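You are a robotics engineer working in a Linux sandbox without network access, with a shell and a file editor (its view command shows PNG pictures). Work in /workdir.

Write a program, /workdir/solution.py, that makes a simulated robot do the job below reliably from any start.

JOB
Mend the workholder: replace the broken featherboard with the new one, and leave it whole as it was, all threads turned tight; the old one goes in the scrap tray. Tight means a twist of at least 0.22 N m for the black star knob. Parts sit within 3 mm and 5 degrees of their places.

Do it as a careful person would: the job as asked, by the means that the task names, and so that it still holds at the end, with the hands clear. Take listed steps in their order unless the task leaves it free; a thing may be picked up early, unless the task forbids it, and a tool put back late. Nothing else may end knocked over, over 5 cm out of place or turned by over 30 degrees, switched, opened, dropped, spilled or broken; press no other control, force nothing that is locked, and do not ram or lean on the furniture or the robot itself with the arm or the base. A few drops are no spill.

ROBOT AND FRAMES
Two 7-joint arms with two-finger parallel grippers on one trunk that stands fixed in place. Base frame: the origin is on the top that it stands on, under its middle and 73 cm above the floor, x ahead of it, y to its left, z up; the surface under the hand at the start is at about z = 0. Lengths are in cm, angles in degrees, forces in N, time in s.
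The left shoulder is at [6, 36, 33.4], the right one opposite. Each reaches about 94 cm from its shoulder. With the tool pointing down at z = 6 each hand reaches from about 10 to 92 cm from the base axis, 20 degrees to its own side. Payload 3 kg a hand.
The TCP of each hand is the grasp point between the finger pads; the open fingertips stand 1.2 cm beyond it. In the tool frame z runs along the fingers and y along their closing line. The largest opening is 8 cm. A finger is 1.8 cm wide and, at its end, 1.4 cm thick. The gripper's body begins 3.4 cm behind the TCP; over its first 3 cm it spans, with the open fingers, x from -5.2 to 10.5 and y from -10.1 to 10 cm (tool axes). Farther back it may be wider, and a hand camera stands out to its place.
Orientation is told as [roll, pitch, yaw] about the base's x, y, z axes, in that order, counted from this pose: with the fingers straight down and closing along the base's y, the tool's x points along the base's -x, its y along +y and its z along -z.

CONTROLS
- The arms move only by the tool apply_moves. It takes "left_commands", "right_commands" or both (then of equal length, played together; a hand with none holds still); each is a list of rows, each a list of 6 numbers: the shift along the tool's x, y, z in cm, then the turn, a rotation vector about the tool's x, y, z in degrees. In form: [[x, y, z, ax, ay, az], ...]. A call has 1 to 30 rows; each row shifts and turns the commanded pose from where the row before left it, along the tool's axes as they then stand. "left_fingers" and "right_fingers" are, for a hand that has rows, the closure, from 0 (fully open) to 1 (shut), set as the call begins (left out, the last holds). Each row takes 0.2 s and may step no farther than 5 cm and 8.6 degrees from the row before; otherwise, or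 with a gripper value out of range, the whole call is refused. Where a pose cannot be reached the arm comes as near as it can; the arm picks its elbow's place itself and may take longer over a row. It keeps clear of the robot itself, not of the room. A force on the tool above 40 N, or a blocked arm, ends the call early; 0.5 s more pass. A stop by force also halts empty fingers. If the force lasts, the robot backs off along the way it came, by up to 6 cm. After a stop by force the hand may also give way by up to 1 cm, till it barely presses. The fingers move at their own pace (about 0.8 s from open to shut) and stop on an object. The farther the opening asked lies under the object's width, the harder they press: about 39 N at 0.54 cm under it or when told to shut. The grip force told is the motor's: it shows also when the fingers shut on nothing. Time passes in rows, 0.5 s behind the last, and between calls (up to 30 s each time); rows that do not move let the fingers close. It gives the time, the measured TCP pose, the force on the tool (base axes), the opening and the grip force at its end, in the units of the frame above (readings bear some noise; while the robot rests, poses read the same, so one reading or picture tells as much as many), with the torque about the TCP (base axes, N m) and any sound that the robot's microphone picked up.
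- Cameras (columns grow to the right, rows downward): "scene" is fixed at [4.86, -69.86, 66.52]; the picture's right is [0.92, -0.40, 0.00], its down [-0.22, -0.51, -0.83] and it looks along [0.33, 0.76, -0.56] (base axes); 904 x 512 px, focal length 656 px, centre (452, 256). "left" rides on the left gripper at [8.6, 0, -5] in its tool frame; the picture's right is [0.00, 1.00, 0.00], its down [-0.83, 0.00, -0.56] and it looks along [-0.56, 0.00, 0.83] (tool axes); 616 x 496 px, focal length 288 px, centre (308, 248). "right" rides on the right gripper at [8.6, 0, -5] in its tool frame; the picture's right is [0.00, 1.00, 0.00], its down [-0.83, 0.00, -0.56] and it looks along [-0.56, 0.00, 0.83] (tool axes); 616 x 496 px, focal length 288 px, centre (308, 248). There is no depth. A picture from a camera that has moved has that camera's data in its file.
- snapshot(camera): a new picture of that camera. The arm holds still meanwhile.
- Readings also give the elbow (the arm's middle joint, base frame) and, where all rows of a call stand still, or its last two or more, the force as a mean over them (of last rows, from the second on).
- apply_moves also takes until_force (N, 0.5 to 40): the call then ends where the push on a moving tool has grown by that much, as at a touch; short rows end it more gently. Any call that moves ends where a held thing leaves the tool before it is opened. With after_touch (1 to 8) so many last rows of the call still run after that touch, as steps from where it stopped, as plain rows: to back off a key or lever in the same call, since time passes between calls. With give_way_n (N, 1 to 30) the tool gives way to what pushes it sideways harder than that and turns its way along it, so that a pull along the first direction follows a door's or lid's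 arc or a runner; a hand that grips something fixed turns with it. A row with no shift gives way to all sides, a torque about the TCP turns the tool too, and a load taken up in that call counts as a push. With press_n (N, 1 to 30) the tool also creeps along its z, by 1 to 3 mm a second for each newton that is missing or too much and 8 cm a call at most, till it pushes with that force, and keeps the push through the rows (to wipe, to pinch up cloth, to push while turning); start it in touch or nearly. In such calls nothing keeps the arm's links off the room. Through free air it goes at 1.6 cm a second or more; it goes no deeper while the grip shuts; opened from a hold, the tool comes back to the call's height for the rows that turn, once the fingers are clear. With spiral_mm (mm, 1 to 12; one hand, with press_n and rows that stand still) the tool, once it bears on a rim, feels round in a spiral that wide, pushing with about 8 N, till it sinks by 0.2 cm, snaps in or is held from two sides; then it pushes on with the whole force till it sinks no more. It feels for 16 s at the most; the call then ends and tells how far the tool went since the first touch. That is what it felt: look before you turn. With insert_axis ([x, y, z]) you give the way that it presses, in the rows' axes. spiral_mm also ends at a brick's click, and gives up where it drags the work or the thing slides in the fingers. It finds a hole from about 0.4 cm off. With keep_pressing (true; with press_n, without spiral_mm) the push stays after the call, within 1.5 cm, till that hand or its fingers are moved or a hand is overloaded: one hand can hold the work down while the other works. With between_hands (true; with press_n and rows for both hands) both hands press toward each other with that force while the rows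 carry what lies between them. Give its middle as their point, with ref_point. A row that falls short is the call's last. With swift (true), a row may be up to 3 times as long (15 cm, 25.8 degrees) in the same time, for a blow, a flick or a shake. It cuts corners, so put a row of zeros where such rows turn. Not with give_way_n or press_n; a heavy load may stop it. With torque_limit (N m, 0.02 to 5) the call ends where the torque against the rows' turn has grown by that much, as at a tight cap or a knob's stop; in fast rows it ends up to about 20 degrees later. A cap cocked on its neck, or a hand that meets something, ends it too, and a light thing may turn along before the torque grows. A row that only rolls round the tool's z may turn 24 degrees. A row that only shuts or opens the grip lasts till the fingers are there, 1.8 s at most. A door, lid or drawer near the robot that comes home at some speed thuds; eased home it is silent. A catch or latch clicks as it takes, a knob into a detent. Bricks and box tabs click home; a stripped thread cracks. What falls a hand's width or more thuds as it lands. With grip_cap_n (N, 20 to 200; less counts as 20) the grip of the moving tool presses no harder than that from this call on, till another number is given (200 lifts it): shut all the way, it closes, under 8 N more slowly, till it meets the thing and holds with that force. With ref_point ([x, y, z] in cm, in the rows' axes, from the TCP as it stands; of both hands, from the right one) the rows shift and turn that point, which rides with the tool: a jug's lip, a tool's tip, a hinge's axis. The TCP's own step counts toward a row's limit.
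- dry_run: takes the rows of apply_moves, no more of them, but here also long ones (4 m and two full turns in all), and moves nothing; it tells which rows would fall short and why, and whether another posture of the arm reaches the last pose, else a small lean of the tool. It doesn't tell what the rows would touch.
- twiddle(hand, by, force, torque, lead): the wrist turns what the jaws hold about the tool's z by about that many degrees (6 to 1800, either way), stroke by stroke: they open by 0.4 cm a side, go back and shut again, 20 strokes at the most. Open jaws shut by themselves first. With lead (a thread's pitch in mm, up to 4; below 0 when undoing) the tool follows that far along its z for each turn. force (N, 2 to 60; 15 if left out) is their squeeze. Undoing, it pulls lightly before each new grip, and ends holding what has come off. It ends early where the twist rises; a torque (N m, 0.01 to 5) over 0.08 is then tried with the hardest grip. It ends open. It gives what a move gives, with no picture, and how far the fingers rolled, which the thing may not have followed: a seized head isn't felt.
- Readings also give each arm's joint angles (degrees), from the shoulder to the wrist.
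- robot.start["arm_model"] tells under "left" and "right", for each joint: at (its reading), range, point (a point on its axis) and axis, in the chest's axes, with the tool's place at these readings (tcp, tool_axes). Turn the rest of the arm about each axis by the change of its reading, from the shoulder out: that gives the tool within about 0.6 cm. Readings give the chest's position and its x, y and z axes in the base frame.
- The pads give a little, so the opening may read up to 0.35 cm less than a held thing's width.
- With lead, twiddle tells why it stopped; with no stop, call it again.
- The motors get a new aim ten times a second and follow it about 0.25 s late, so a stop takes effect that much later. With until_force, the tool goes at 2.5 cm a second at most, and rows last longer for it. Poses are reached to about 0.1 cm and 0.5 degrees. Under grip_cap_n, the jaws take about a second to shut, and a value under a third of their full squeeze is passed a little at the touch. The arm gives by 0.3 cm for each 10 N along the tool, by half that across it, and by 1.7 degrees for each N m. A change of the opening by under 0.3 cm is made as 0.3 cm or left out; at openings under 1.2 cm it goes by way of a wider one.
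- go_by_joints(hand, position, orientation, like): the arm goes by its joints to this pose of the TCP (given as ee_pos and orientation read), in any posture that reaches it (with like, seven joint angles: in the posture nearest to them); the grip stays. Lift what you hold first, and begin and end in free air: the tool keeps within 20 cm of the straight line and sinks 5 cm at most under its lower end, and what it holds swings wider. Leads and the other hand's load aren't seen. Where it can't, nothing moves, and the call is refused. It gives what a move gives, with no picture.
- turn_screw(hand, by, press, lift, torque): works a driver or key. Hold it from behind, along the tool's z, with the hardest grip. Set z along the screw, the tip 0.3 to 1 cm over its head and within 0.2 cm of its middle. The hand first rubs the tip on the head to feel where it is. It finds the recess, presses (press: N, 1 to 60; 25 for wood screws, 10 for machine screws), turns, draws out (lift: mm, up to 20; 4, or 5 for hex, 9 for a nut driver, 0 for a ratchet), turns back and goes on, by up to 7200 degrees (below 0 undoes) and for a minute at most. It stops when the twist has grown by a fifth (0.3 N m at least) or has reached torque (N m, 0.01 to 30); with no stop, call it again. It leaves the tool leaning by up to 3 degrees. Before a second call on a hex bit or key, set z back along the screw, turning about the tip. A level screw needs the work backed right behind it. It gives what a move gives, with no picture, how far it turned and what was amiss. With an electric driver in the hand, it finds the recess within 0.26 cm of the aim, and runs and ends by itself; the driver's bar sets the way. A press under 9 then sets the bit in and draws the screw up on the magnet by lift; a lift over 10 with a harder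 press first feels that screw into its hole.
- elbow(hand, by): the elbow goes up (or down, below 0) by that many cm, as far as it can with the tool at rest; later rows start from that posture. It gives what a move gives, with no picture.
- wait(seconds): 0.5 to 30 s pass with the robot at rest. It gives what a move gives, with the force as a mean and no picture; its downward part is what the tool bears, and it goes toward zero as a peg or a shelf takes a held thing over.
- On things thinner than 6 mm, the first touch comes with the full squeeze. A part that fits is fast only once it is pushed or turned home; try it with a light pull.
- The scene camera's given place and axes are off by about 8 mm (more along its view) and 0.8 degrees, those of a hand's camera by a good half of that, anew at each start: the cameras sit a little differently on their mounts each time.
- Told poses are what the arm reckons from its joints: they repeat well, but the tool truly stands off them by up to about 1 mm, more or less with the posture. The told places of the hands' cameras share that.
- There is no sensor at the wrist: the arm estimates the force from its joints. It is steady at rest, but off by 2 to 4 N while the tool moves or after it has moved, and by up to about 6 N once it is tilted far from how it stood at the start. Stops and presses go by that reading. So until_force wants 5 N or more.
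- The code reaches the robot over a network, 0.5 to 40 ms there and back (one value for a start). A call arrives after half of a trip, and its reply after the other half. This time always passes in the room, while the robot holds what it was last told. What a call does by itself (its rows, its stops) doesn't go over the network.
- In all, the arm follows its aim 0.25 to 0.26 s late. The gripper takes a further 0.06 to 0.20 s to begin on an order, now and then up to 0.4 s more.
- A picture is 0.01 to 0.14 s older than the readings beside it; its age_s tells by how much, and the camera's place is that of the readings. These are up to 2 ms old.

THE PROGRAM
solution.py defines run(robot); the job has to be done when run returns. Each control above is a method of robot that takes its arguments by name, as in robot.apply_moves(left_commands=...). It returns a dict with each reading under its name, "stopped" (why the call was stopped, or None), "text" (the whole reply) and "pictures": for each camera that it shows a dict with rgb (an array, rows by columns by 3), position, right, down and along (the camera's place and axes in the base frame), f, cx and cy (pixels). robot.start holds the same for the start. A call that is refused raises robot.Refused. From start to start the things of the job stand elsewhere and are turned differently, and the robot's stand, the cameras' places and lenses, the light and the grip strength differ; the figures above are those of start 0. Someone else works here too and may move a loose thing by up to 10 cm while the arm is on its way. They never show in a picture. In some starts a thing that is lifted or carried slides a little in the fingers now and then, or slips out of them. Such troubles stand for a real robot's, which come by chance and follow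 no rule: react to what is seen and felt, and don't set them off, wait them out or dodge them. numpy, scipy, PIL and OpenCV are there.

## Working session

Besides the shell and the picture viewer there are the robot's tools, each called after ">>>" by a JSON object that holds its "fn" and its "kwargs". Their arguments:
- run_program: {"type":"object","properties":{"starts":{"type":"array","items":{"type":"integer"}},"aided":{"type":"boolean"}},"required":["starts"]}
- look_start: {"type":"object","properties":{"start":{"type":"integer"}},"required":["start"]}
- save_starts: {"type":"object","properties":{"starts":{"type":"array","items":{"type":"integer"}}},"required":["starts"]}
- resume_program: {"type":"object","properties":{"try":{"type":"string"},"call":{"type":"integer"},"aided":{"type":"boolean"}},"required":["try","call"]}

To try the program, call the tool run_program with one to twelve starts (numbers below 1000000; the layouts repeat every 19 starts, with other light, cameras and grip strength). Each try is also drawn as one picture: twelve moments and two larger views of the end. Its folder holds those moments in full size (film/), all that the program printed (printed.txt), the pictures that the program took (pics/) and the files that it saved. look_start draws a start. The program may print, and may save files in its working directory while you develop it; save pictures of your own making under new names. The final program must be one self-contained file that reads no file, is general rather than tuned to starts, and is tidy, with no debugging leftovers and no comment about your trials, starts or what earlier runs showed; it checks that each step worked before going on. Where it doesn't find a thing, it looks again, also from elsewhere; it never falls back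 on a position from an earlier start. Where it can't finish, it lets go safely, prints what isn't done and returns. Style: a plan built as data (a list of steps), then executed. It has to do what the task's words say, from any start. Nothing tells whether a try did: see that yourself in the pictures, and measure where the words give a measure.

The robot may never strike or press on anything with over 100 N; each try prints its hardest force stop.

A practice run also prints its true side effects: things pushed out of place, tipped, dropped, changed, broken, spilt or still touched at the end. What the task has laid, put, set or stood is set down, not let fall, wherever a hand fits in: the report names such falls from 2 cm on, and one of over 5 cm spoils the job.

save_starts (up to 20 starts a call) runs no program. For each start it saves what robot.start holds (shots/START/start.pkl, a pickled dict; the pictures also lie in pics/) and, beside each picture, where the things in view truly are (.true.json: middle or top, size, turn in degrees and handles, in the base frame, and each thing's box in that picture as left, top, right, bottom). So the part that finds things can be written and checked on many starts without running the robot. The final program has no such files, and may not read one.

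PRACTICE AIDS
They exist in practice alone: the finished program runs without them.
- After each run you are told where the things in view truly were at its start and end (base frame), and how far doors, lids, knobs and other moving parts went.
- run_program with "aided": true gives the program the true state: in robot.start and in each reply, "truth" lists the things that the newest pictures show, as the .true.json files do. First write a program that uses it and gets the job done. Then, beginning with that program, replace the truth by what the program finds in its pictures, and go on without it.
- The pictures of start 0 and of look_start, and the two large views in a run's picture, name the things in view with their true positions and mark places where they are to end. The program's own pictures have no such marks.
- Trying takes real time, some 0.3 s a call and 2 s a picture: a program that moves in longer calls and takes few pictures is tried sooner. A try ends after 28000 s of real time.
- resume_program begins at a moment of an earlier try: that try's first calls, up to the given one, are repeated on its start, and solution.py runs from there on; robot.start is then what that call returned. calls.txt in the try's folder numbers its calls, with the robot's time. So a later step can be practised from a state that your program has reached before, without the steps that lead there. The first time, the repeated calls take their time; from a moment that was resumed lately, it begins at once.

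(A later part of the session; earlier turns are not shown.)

>>> {"fn": "run_program", "kwargs": {"starts": [300,301,302,303,304,305,306,307,308,309,310,311], "aided": false}}

```text
start 300: the program ran to its end; ended at 939 s after 442 calls; force stops 0; side effects: none; picture: runs/039_start300/film.png
truly, at the start (base frame, cm): new featherboard middle [37.3, -0.7, 0.7], turned 31.0 degrees; walnut spacer middle [40.5, 25.5, 4.2], turned -90.0 degrees; orange featherboard middle [40.5, 22.1, 5.9], turned -90.0 degrees; thick brass washer middle [40.5, 29.5, 7.0], turned -90.0 degrees; thick brass washer middle [40.5, 21.5, 7.0], turned -90.0 degrees; black star knob middle [40.5, 29.5, 8.7], turned -90.0 degrees; black star knob middle [40.5, 21.5, 8.7], turned -90.0 degrees; broken featherboard middle [40.5, 22.1, 2.5], turned -90.0 degrees; feather scrap top [30.1, 55.0, 0.4], turned -114.0 degrees; featherboard leaflet middle [65.1, 11.2, 13.3], turned -91.0 degrees; scrap tray middle [30.1, 55.0, 1.5], turned -114.0 degrees
truly, at the end (base frame, cm): new featherboard middle [40.5, 22.0, 2.5], turned -90.0 degrees; walnut spacer middle [40.5, 25.4, 4.2], turned -90.0 degrees; orange featherboard middle [40.5, 22.0, 5.9], turned -90.0 degrees; thick brass washer middle [40.5, 29.4, 7.0], turned 112.0 degrees; thick brass washer middle [40.5, 21.5, 7.0], turned -98.0 degrees; black star knob middle [40.5, 29.5, 8.7], turned 116.0 degrees; black star knob middle [40.5, 21.5, 8.7], turned -6.0 degrees; broken featherboard middle [30.2, 55.0, 1.1], turned -24.0 degrees; feather scrap top [30.1, 55.0, 0.4], turned -114.0 degrees
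The workholder is mended.

start 301: the program ran to its end; ended at 1139 s after 508 calls; force stops 0; side effects: none; picture: runs/039_start301/film.png
truly, at the start (base frame, cm): new featherboard middle [28.1, -30.0, 0.7], turned 82.0 degrees; walnut spacer middle [40.5, -4.5, 4.2], turned -90.0 degrees; orange featherboard middle [40.5, -7.9, 5.9], turned -90.0 degrees; thick brass washer middle [40.5, -0.5, 7.0], turned -90.0 degrees; thick brass washer middle [40.5, -8.5, 7.0], turned -90.0 degrees; black star knob middle [40.5, -0.5, 8.7], turned -90.0 degrees; black star knob middle [40.5, -8.5, 8.7], turned -90.0 degrees; broken featherboard middle [40.5, -7.9, 2.5], turned -90.0 degrees; feather scrap top [27.0, 20.4, 0.4], turned -77.0 degrees; featherboard leaflet middle [60.7, -9.7, 13.3], turned -84.0 degrees; scrap tray middle [27.0, 20.4, 1.5], turned -77.0 degrees
truly, at the end (base frame, cm): new featherboard middle [40.5, -7.9, 2.5], turned -90.0 degrees; walnut spacer middle [40.5, -4.5, 4.2], turned -90.0 degrees; orange featherboard middle [40.5, -8.0, 5.9], turned -90.0 degrees; thick brass washer middle [40.4, -0.5, 7.0], turned -82.0 degrees; thick brass washer middle [40.5, -8.6, 7.0], turned -98.0 degrees; black star knob middle [40.5, -0.5, 8.7], turned 114.0 degrees; black star knob middle [40.5, -8.5, 8.7], turned 50.0 degrees; broken featherboard middle [26.8, 20.3, 1.1], turned -167.0 degrees; feather scrap top [27.0, 20.4, 0.4], turned -77.0 degrees
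The workholder is mended.

start 302: the program ran to its end; ended at 1052 s after 485 calls; force stops 0; side effects: none; picture: runs/039_start302/film.png
truly, at the start (base frame, cm): new featherboard middle [27.3, -31.2, 0.7], turned -34.0 degrees; walnut spacer middle [40.5, 5.5, 4.2], turned -90.0 degrees; orange featherboard middle [40.5, 2.1, 5.9], turned -90.0 degrees; thick brass washer middle [40.5, 9.5, 7.0], turned -90.0 degrees; thick brass washer middle [40.5, 1.5, 7.0], turned -90.0 degrees; black star knob middle [40.5, 9.5, 8.7], turned -90.0 degrees; black star knob middle [40.5, 1.5, 8.7], turned -90.0 degrees; broken featherboard middle [40.5, 2.1, 2.5], turned -90.0 degrees; feather scrap top [39.5, 32.1, 0.4], turned -90.0 degrees; featherboard leaflet middle [59.7, 3.3, 13.3], turned -92.0 degrees; scrap tray middle [39.5, 32.1, 1.5], turned -90.0 degrees
truly, at the end (base frame, cm): new featherboard middle [40.5, 2.1, 2.5], turned -90.0 degrees; walnut spacer middle [40.6, 5.6, 4.2], turned -90.0 degrees; orange featherboard middle [40.6, 2.2, 5.9], turned -90.0 degrees; thick brass washer middle [40.5, 9.5, 7.0], turned -22.0 degrees; thick brass washer middle [40.5, 1.5, 7.0], turned -22.0 degrees; black star knob middle [40.5, 9.5, 8.7], turned -123.0 degrees; black star knob middle [40.5, 1.5, 8.7], turned 115.0 degrees; broken featherboard middle [39.6, 32.1, 1.1], turned 180.0 degrees; feather scrap top [39.5, 32.1, 0.4], turned -90.0 degrees
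The workholder is mended.

start 303: the program ran to its end; ended at 975 s after 460 calls; force stops 0; side effects: none; picture: runs/039_start303/film.png
truly, at the start (base frame, cm): new featherboard middle [26.8, -18.4, 0.7], turned -71.0 degrees; orange featherboard middle [40.5, -7.9, 5.9], turned -90.0 degrees; thick brass washer middle [40.5, -0.5, 7.0], turned -90.0 degrees; thick brass washer middle [40.5, -8.5, 7.0], turned -90.0 degrees; black star knob middle [40.5, -0.5, 8.7], turned -90.0 degrees; black star knob middle [40.5, -8.5, 8.7], turned -90.0 degrees; broken featherboard middle [40.5, -7.9, 2.5], turned -90.0 degrees; feather scrap top [33.6, 19.4, 0.4], turned -114.0 degrees; featherboard leaflet middle [63.7, -8.2, 13.3], turned -91.0 degrees; scrap tray middle [33.6, 19.4, 1.5], turned -114.0 degrees
truly, at the end (base frame, cm): new featherboard middle [40.6, -7.9, 2.5], turned -90.0 degrees; walnut spacer middle [40.5, -4.4, 4.2], turned -90.0 degrees; orange featherboard middle [40.5, -7.9, 5.9], turned -90.0 degrees; thick brass washer middle [40.6, -0.5, 7.0], turned -97.0 degrees; thick brass washer middle [40.6, -8.5, 7.0], turned -50.0 degrees; black star knob middle [40.5, -0.5, 8.7], turned 119.0 degrees; black star knob middle [40.5, -8.5, 8.7], turned -2.0 degrees; broken featherboard middle [33.8, 19.3, 1.1], turned 156.0 degrees; feather scrap top [33.6, 19.4, 0.4], turned -114.0 degrees
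The workholder is mended.

start 304: the program ran to its end; ended at 1011 s after 455 calls; force stops 0; side effects: none; picture: runs/039_start304/film.png
truly, at the start (base frame, cm): new featherboard middle [20.1, -15.5, 0.7], turned 40.0 degrees; orange featherboard middle [40.5, 2.1, 5.9], turned -90.0 degrees; black star knob middle [40.5, 9.5, 8.7], turned -90.0 degrees; black star knob middle [40.5, 1.5, 8.7], turned -90.0 degrees; broken featherboard middle [40.5, 2.1, 2.5], turned -90.0 degrees; feather scrap top [48.2, 34.5, 0.4], turned -74.0 degrees; scrap tray middle [48.2, 34.5, 1.5], turned -74.0 degrees; featherboard leaflet middle [66.5, 2.3, 13.3], turned -92.0 degrees
truly, at the end (base frame, cm): new featherboard middle [40.5, 2.1, 2.5], turned -90.0 degrees; walnut spacer middle [40.5, 5.6, 4.2], turned -90.0 degrees; orange featherboard middle [40.4, 2.1, 5.9], turned -90.0 degrees; thick brass washer middle [40.4, 9.5, 7.0], turned -90.0 degrees; thick brass washer middle [40.5, 1.6, 7.0], turned -95.0 degrees; black star knob middle [40.5, 9.5, 8.7], turned 113.0 degrees; black star knob middle [40.5, 1.5, 8.7], turned 116.0 degrees; broken featherboard middle [48.4, 34.4, 1.1], turned 16.0 degrees; feather scrap top [48.2, 34.5, 0.4], turned -74.0 degrees
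The workholder is mended.

start 305: the program ran to its end; ended at 1024 s after 476 calls; force stops 0; side effects: none; picture: runs/039_start305/film.png
truly, at the start (base frame, cm): new featherboard middle [31.0, -30.3, 0.7], turned -103.0 degrees; walnut spacer middle [35.5, 0.5, 4.2], turned -90.0 degrees; orange featherboard middle [35.5, -2.9, 5.9], turned -90.0 degrees; thick brass washer middle [35.5, 4.5, 7.0], turned -90.0 degrees; thick brass washer middle [35.5, -3.5, 7.0], turned -90.0 degrees; black star knob middle [35.5, 4.5, 8.7], turned -90.0 degrees; black star knob middle [35.5, -3.5, 8.7], turned -90.0 degrees; broken featherboard middle [35.5, -2.9, 2.5], turned -90.0 degrees; feather scrap top [25.2, 18.2, 0.4], turned -75.0 degrees; featherboard leaflet middle [55.6, -3.5, 13.3], turned -82.0 degrees
truly, at the end (base frame, cm): new featherboard middle [35.6, -2.9, 2.5], turned -90.0 degrees; walnut spacer middle [35.4, 0.6, 4.2], turned -90.0 degrees; orange featherboard middle [35.5, -2.9, 5.9], turned -90.0 degrees; thick brass washer middle [35.6, 4.5, 7.0], turned -90.0 degrees; thick brass washer middle [35.5, -3.5, 7.0], turned -82.0 degrees; black star knob middle [35.5, 4.5, 8.7], turned 118.0 degrees; black star knob middle [35.5, -3.5, 8.7], turned 61.0 degrees; broken featherboard middle [25.3, 18.2, 1.1], turned -166.0 degrees; feather scrap top [25.2, 18.2, 0.4], turned -75.0 degrees
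The workholder is mended.

start 306: the program ran to its end; ended at 1045 s after 471 calls; force stops 0; side effects: none; picture: runs/039_start306/film.png
truly, at the start (base frame, cm): new featherboard middle [29.2, -1.5, 0.7], turned 121.0 degrees; walnut spacer middle [35.5, 25.5, 4.2], turned -90.0 degrees; orange featherboard middle [35.5, 22.1, 5.9], turned -90.0 degrees; thick brass washer middle [35.5, 29.5, 7.0], turned -90.0 degrees; thick brass washer middle [35.5, 21.5, 7.0], turned -90.0 degrees; black star knob middle [35.5, 29.5, 8.7], turned -90.0 degrees; black star knob middle [35.5, 21.5, 8.7], turned -90.0 degrees; broken featherboard middle [35.5, 22.1, 2.5], turned -90.0 degrees; feather scrap top [36.4, 50.4, 0.4], turned -91.0 degrees; scrap tray middle [36.4, 50.4, 1.5], turned -91.0 degrees; featherboard leaflet middle [57.9, 18.5, 13.3], turned -102.0 degrees
truly, at the end (base frame, cm): new featherboard middle [35.4, 22.1, 2.5], turned -90.0 degrees; walnut spacer middle [35.4, 25.5, 4.2], turned -90.0 degrees; orange featherboard middle [35.6, 22.0, 5.9], turned -90.0 degrees; thick brass washer middle [35.6, 29.5, 7.0], turned -89.0 degrees; thick brass washer middle [35.5, 21.5, 7.0], turned -82.0 degrees; black star knob middle [35.5, 29.5, 8.7], turned -124.0 degrees; black star knob middle [35.5, 21.5, 8.7], turned -2.0 degrees; broken featherboard middle [36.5, 50.4, 1.1], turned 0.0 degrees; feather scrap top [36.4, 50.4, 0.4], turned -91.0 degrees
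The workholder is mended.

start 307: the program ran to its end; ended at 982 s after 479 calls; force stops 0; side effects: none; picture: runs/039_start307/film.png
truly, at the start (base frame, cm): new featherboard middle [41.0, -37.4, 0.7], turned -111.0 degrees; walnut spacer middle [40.5, -4.5, 4.2], turned -90.0 degrees; orange featherboard middle [40.5, -7.9, 5.9], turned -90.0 degrees; thick brass washer middle [40.5, -0.5, 7.0], turned -90.0 degrees; thick brass washer middle [40.5, -8.5, 7.0], turned -90.0 degrees; black star knob middle [40.5, -0.5, 8.7], turned -90.0 degrees; black star knob middle [40.5, -8.5, 8.7], turned -90.0 degrees; broken featherboard middle [40.5, -7.9, 2.5], turned -90.0 degrees; feather scrap top [34.0, 23.5, 0.4], turned -70.0 degrees; featherboard leaflet middle [64.6, 4.1, 13.3], turned -93.0 degrees; scrap tray middle [34.0, 23.5, 1.5], turned -70.0 degrees
truly, at the end (base frame, cm): new featherboard middle [40.5, -7.9, 2.5], turned -90.0 degrees; walnut spacer middle [40.6, -4.4, 4.2], turned -90.0 degrees; orange featherboard middle [40.6, -7.8, 5.9], turned -90.0 degrees; thick brass washer middle [40.6, -0.4, 7.0], turned -98.0 degrees; thick brass washer middle [40.6, -8.5, 7.0], turned -98.0 degrees; black star knob middle [40.5, -0.5, 8.7], turned 117.0 degrees; black star knob middle [40.5, -8.5, 8.7], turned 59.0 degrees; broken featherboard middle [34.5, 23.6, 1.1], turned -160.0 degrees; feather scrap top [34.0, 23.5, 0.4], turned -70.0 degrees
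The workholder is mended.

start 308: the program ran to its end; ended at 1201 s after 517 calls; force stops 1, the hardest at 40 N; side effects: none; picture: runs/039_start308/film.png
truly, at the start (base frame, cm): new featherboard middle [11.6, 14.8, 0.7], turned 51.0 degrees; walnut spacer middle [25.5, 3.5, 4.2], turned -135.0 degrees; orange featherboard middle [23.0, 1.1, 5.9], turned -135.0 degrees; thick brass washer middle [28.3, 6.4, 7.0], turned -135.0 degrees; black star knob middle [28.3, 6.4, 8.7], turned -135.0 degrees; black star knob middle [22.6, 0.7, 8.7], turned -135.0 degrees; broken featherboard middle [23.0, 1.1, 2.5], turned -135.0 degrees; feather scrap top [42.5, 27.6, 0.4], turned -165.0 degrees; featherboard leaflet middle [44.9, -12.9, 13.3], turned -135.0 degrees; scrap tray middle [42.5, 27.6, 1.5], turned -165.0 degrees
truly, at the end (base frame, cm): new featherboard middle [23.1, 1.2, 2.5], turned -135.0 degrees; walnut spacer middle [25.5, 3.5, 4.2], turned -135.0 degrees; orange featherboard middle [23.0, 1.1, 5.9], turned -136.0 degrees; thick brass washer middle [28.2, 6.4, 7.0], turned -143.0 degrees; thick brass washer middle [22.7, 0.7, 7.0], turned -136.0 degrees; black star knob middle [28.3, 6.4, 8.7], turned 12.0 degrees; black star knob middle [22.6, 0.7, 8.7], turned -177.0 degrees; broken featherboard middle [42.4, 27.9, 1.1], turned 105.0 degrees; feather scrap top [42.5, 27.6, 0.4], turned -165.0 degrees
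The workholder is mended.

start 309: the program ran to its end; ended at 951 s after 447 calls; force stops 0; side effects: none; picture: runs/039_start309/film.png
truly, at the start (base frame, cm): new featherboard middle [41.5, -14.9, 0.7], turned -60.0 degrees; walnut spacer middle [40.5, 20.5, 4.2], turned -90.0 degrees; orange featherboard middle [40.5, 17.1, 5.9], turned -90.0 degrees; thick brass washer middle [40.5, 24.5, 7.0], turned -90.0 degrees; thick brass washer middle [40.5, 16.5, 7.0], turned -90.0 degrees; black star knob middle [40.5, 24.5, 8.7], turned -90.0 degrees; black star knob middle [40.5, 16.5, 8.7], turned -90.0 degrees; broken featherboard middle [40.5, 17.1, 2.5], turned -90.0 degrees; feather scrap top [35.3, 40.2, 0.4], turned -68.0 degrees; featherboard leaflet middle [64.0, 26.2, 13.3], turned -90.0 degrees; scrap tray middle [35.3, 40.2, 1.5], turned -68.0 degrees
truly, at the end (base frame, cm): new featherboard middle [40.5, 17.1, 2.5], turned -90.0 degrees; walnut spacer middle [40.5, 20.6, 4.2], turned -90.0 degrees; orange featherboard middle [40.5, 17.1, 5.9], turned -90.0 degrees; thick brass washer middle [40.5, 24.6, 7.0], turned -7.0 degrees; thick brass washer middle [40.5, 16.5, 7.0], turned -7.0 degrees; black star knob middle [40.5, 24.5, 8.7], turned 53.0 degrees; black star knob middle [40.5, 16.5, 8.7], turned -123.0 degrees; broken featherboard middle [35.3, 40.4, 1.1], turned -158.0 degrees; feather scrap top [35.3, 40.2, 0.4], turned -68.0 degrees
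The workholder is mended.

start 310: the program ran to its end; ended at 1072 s after 469 calls; force stops 0; side effects: none; picture: runs/039_start310/film.png
truly, at the start (base frame, cm): new featherboard middle [38.8, -21.7, 0.7], turned -75.0 degrees; walnut spacer middle [40.5, 10.5, 4.2], turned -90.0 degrees; orange featherboard middle [40.5, 7.1, 5.9], turned -90.0 degrees; thick brass washer middle [40.5, 14.5, 7.0], turned -90.0 degrees; thick brass washer middle [40.5, 6.5, 7.0], turned -90.0 degrees; black star knob middle [40.5, 14.5, 8.7], turned -90.0 degrees; black star knob middle [40.5, 6.5, 8.7], turned -90.0 degrees; broken featherboard middle [40.5, 7.1, 2.5], turned -90.0 degrees; feather scrap top [53.1, 32.4, 0.4], turned -95.0 degrees; featherboard leaflet middle [63.6, 1.5, 13.3], turned -94.0 degrees; scrap tray middle [53.1, 32.4, 1.5], turned -95.0 degrees
truly, at the end (base frame, cm): new featherboard middle [40.6, 7.0, 2.5], turned -90.0 degrees; walnut spacer middle [40.6, 10.5, 4.2], turned -90.0 degrees; orange featherboard middle [40.6, 7.1, 5.9], turned -90.0 degrees; thick brass washer middle [40.5, 14.4, 7.0], turned -91.0 degrees; thick brass washer middle [40.5, 6.4, 7.0], turned -91.0 degrees; black star knob middle [40.5, 14.5, 8.7], turned 108.0 degrees; black star knob middle [40.5, 6.5, 8.7], turned 121.0 degrees; broken featherboard middle [53.1, 32.2, 1.1], turned -5.0 degrees; feather scrap top [53.1, 32.4, 0.4], turned -95.0 degrees
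The workholder is mended.

start 311: the program ran to its end; ended at 1198 s after 514 calls; force stops 1, the hardest at 44 N; side effects: none; picture: runs/039_start311/film.png
truly, at the start (base frame, cm): new featherboard middle [20.7, 11.6, 0.7], turned 50.0 degrees; walnut spacer middle [35.5, 40.5, 4.2], turned -90.0 degrees; orange featherboard middle [35.5, 37.1, 5.9], turned -90.0 degrees; thick brass washer middle [35.5, 44.5, 7.0], turned -90.0 degrees; thick brass washer middle [35.5, 36.5, 7.0], turned -90.0 degrees; black star knob middle [35.5, 44.5, 8.7], turned -90.0 degrees; black star knob middle [35.5, 36.5, 8.7], turned -90.0 degrees; broken featherboard middle [35.5, 37.1, 2.5], turned -90.0 degrees; featherboard leaflet middle [59.1, 44.5, 13.3], turned -91.0 degrees; scrap tray middle [21.7, 65.9, 1.5], turned -56.0 degrees
truly, at the end (base frame, cm): new featherboard middle [35.5, 37.2, 2.5], turned -89.0 degrees; walnut spacer middle [35.5, 40.4, 4.2], turned -90.0 degrees; orange featherboard middle [35.5, 37.0, 5.9], turned -90.0 degrees; thick brass washer middle [35.5, 44.6, 7.0], turned 7.0 degrees; thick brass washer middle [35.5, 36.5, 7.0], turned 134.0 degrees; black star knob middle [35.5, 44.5, 8.7], turned -126.0 degrees; black star knob middle [35.5, 36.5, 8.7], turned 175.0 degrees; broken featherboard middle [21.2, 66.0, 1.1], turned -146.0 degrees; feather scrap top [21.7, 65.9, 0.4], turned -56.0 degrees
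The workholder is mended.
```

View /workdir/runs/039_start308/film.png

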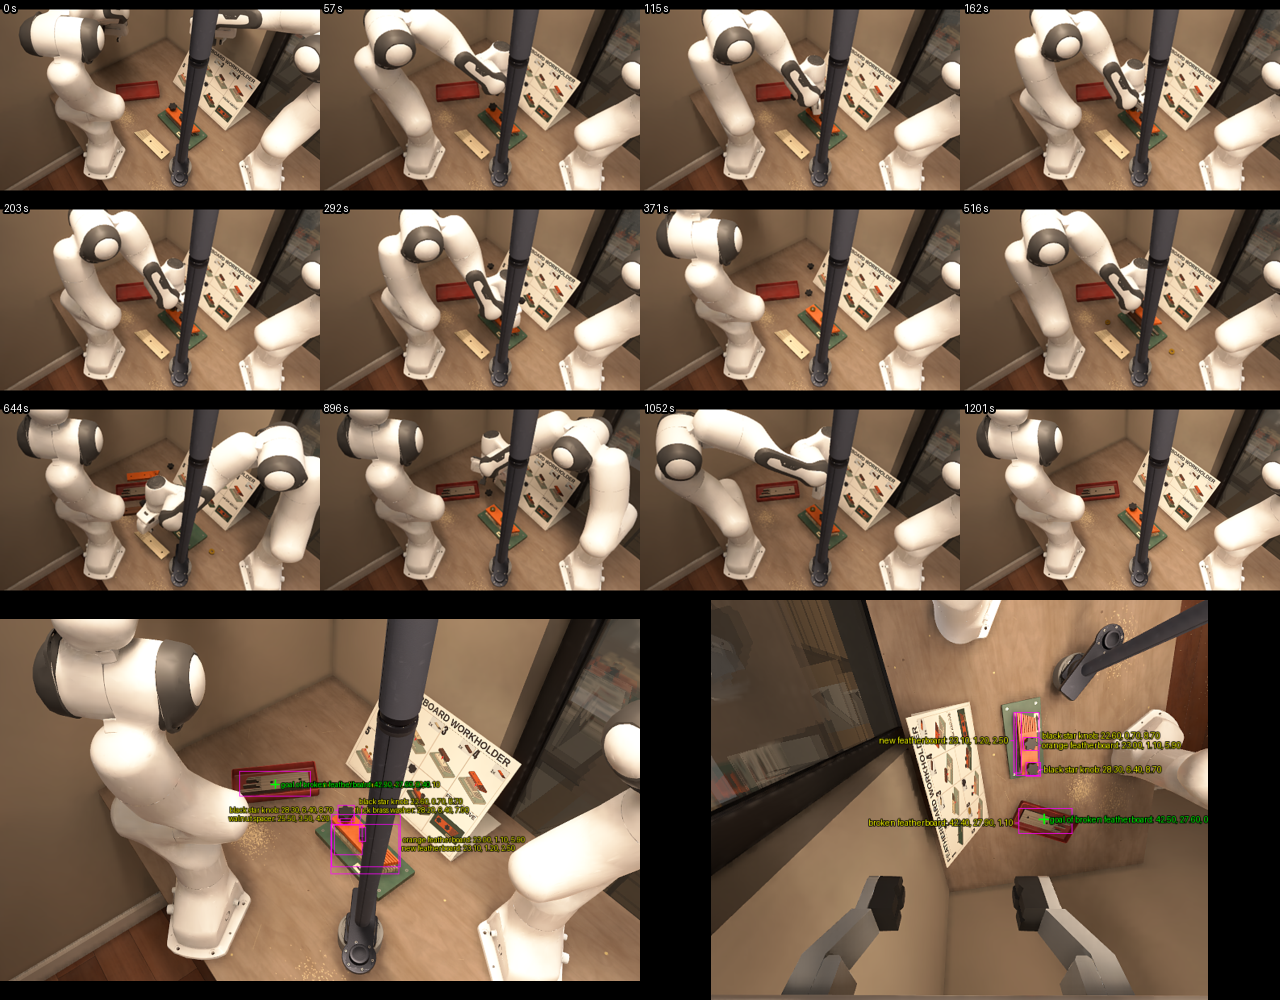

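View /workdir/runs/039_start311/film.png

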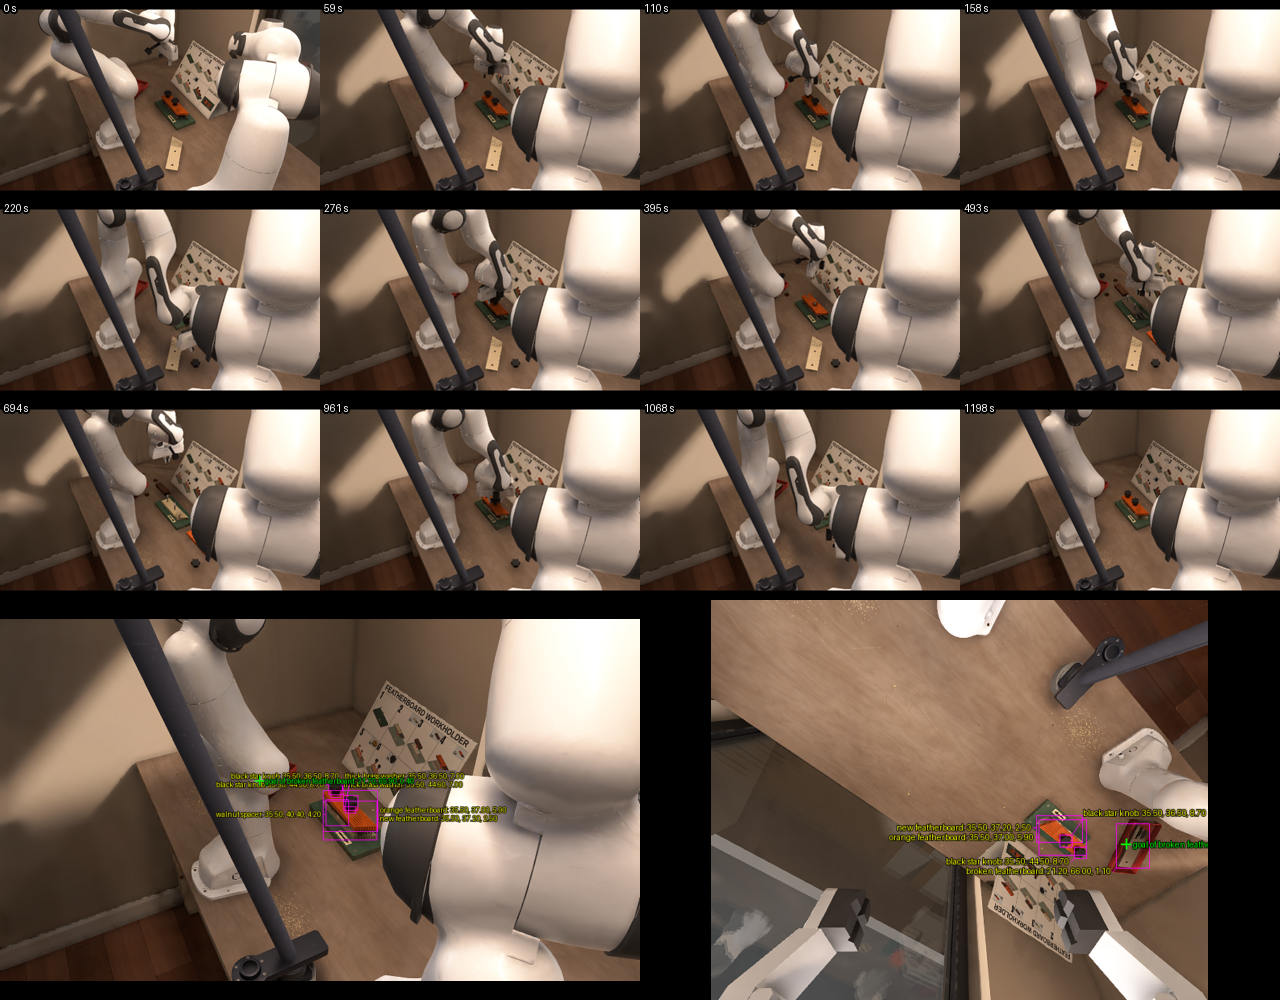

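```bash
cd /workdir; ls runs/039_start308; tail -n 60 runs/039_start308/calls.txt | cut -c1-260; sed -n 1805,1935p solution.py
```

```text
calls.txt
film
film.png
pics
printed.txt
solution.py
457 1069.7 s apply_moves
458 1074.0 s go_by_joints
459 1075.7 s apply_moves
460 1075.7 s snapshot
461 1078.4 s apply_moves
462 1079.6 s apply_moves
463 1080.7 s apply_moves
464 1082.4 s apply_moves
465 1088.2 s apply_moves
466 1089.2 s apply_moves
467 1089.9 s apply_moves
468 1091.3 s apply_moves
469 1094.0 s apply_moves
470 1094.9 s apply_moves
471 1096.0 s apply_moves
472 1098.6 s apply_moves
473 1100.0 s apply_moves
474 1103.1 s apply_moves
475 1103.8 s apply_moves
476 1105.5 s apply_moves
477 1108.2 s apply_moves
478 1109.6 s apply_moves
479 1112.5 s apply_moves
480 1114.1 s apply_moves
481 1116.9 s apply_moves
482 1118.4 s apply_moves
483 1121.3 s apply_moves
484 1123.0 s apply_moves
485 1125.5 s apply_moves
486 1126.8 s apply_moves
487 1130.1 s apply_moves
488 1131.2 s apply_moves
489 1133.9 s apply_moves
490 1135.3 s apply_moves
491 1138.2 s apply_moves
492 1139.9 s apply_moves
493 1142.6 s apply_moves
494 1144.2 s apply_moves
495 1147.1 s apply_moves
496 1148.2 s apply_moves
497 1153.8 s apply_moves
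498 1155.7 s apply_moves
499 1159.0 s apply_moves
500 1159.7 s apply_moves
501 1161.1 s apply_moves
502 1166.5 s apply_moves
503 1167.8 s apply_moves
504 1171.0 s apply_moves
505 1171.7 s apply_moves
506 1173.3 s apply_moves
507 1175.7 s apply_moves
508 1176.6 s apply_moves
509 1178.1 s apply_moves
510 1179.8 s apply_moves
511 1191.9 s twiddle
512 1192.8 s apply_moves
513 1193.8 s apply_moves
514 1193.8 s snapshot
515 1199.4 s go_by_joints
516 1201.1 s apply_moves
    # ---- the knobs

    def wind(self, arm, knob, yaw, per_row=24.0, threaded=True, press=None, **options):
        """Turns the hand about the knob's stud, following its thread; gives why it stopped."""
        start, count = arm.aim, max(int(np.ceil(abs(yaw) / per_row - 1e-6)), 1)
        axis = self.scene.seat(knob)[:3, 3]
        lead = PITCH / 360 * threaded
        path = [turned(start, axis, turn, turn * lead) for turn in np.linspace(0, yaw, count + 1)[1:]]
        stopped = arm.press(press, path) if press else arm.follow(path, **options)
        if threaded:
            done = yaw if not stopped else yaw / 2 + wrapped(heading(arm.tool[:, 0]) - heading(start[:, 0]) - yaw / 2)
            knob.frame = turned(knob.frame, axis, done, done * lead)
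        return stopped

    @staticmethod
    def turn_left(arm, way):
        """The yaw that is left to the end of a stroke, anticlockwise (way 1) or clockwise (way -1)."""
        return arm.sense * (MIDDLE_ROLL - arm.joints[6]) + way * STROKE / 2

    def regrip(self, arm, knob, way):
        """Lets go of a knob on its stud, turns back, and takes it again across its flats."""
        arm.release(5.2)
        arm.settle()
        yaw = heading(-arm.aim[:, 0])
        yaw += wrapped(heading(knob.frame[:, 0]) - yaw, 60)
        back = -way * 60 * np.floor(-way * self.turn_left(arm, -way) / 60 + 0.4)
        centred, halfway, ready = (pose(*knob.frame[:3, 3], yaw + share * back) @ pose(z=knob.hold) @ DOWN
                                   for share in (0, 0.5, 1))
        path = line_to(arm.aim, centred, 1) + line_to(centred, halfway, 1, 24) + line_to(halfway, ready, 1, 24)
        if arm.follow(path) or (arm.settle() > SLOP / 2 and arm.glide(ready)):
            raise Trouble(f"the hand is not free round the {knob.name}")
        self.grip(arm, knob)
        across_points = arm.pinch > 4.05
        knob.frame = pose(*knob.frame[:3, 3], heading(arm.aim[:, 0]) + 30 * across_points)

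    def on_thread(self, arm):
        """Pulls lightly at the held knob, and tells whether the thread holds it."""
        start, height = arm.aim, arm.tool[2, 3]
        if self.feel(arm, shifted(start, z=0.7), 0.15, 8) and arm.tool[2, 3] < height + 0.3:
            arm.glide(start)
            return True
        return False

    def unscrew(self, arm, knob):
        for _ in range(16):
            self.regrip(arm, knob, 1)
            if self.wind(arm, knob, self.turn_left(arm, 1)):
                raise Trouble(f"the {knob.name} is stuck")
            if knob.frame[2, 3] > STUD_TOP - 0.45:
                grasp = inverse(arm.tool) @ knob.frame
                if not self.on_thread(arm):
                    knob.frame = arm.tool @ grasp
                    return
        raise Trouble(f"the {knob.name} does not come off")

    def start_thread(self, arm, knob):
        """Turns the held knob on the stud's tip, and makes sure that the thread has taken it."""
        self.wind(arm, knob, self.turn_left(arm, -1), 8, threaded=False, press=5)
        self.check_grip(arm)
        if not self.on_thread(arm):
            raise Trouble(f"the thread did not take the {knob.name}")
        knob.frame = pose(*self.scene.seat(knob)[:2, 3], STUD_TOP - 0.22, heading((arm.tool @ arm.grasp)[:, 0]))
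        arm.part, knob.on_studs = None, True

    def screw_down(self, arm, knob):
        """Runs a started knob down its stud till it bears on the washer."""
        for _ in range(16):
            self.regrip(arm, knob, -1)
            near = knob.frame[2, 3] < knob.seat[2, 3] + 0.3 or self.setbacks
            per_row, torque = (10, 0.35) if near else (24, 0.6)
            if "torque" in self.wind(arm, knob, self.turn_left(arm, -1), per_row, torque_limit=torque):
                return
            knob.frame[2, 3] = max(knob.frame[2, 3], knob.seat[2, 3])
        raise Trouble(f"the {knob.name} does not come to bear")

    def twist_tight(self, arm, knob):
        for _ in range(4):
            self.regrip(arm, knob, -1)
            stopped = arm.call("twiddle", by=480, force=30, lead=10 * PITCH, torque=TIGHT)
            if "rose to the torque" in stopped:
                arm.release(5.2)
                self.lift(arm)
                return
            knob.frame = pose(*knob.frame[:2, 3], max(arm.tool[2, 3] - knob.hold, knob.seat[2, 3]),
                              heading(arm.tool[:, 0]))
        raise Trouble(f"the {knob.name} does not get tight")

    # ---- the steps

    def measure_workholder(self):
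        scene = self.scene
        holds = [scene.holds(part, part.frame, True) for part in scene.parts.values() if part.on_studs]
        costs = [sum(min([hold.cost for hold in some if hold.arm is arm], default=NO_WAY) for some in holds)
                 for arm in self.arms]
        self.calibrate(self.arms[int(np.argmin(costs))], scene.plate)

    def make_sure_of(self, part):
        arm = self.watcher(part)
        self.sight(arm, part, self.over(arm, part, 24))

    def share_out_table(self):
        self.scene.reserve([part for part in self.scene.parts.values() if part.on_studs and part.kind is not OLD_BOARD])

    @property
    def holder(self):
        """The arm that holds a part, if any."""
        return next((arm for arm in self.arms if arm.part), None)

    def carry(self, part, target):
        """Gets a part into a hand that can take it to its target, by way of the table if need be; gives the arm."""
        for _ in range(6):
            arm = self.holder or self.take(part, target)
            if not arm.stopover:
                return arm
            self.set_down(arm, "table", arm.stopover)
        raise Trouble(f"the {part.name} does not get to the {target}")

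    def to_lay_again(self, part):
        """Whether a part that fell into its place is still to be taken up and set down properly."""
        return part.dropped and self.setbacks < 3 and bool(self.scene.holds(part, part.frame, part.on_studs))

    def put_aside(self, part):
        for _ in range(6):
            if not self.holder and self.scene.lies_ready(part):
                return
            arm = self.holder or self.take(part, "table")
            self.set_down(arm, "table", arm.stopover or self.scene.places(part, "table"))
            if lean(part.frame) < LEVEL:
                return
        raise Trouble(f"the {part.name} does not get to lie flat")
```

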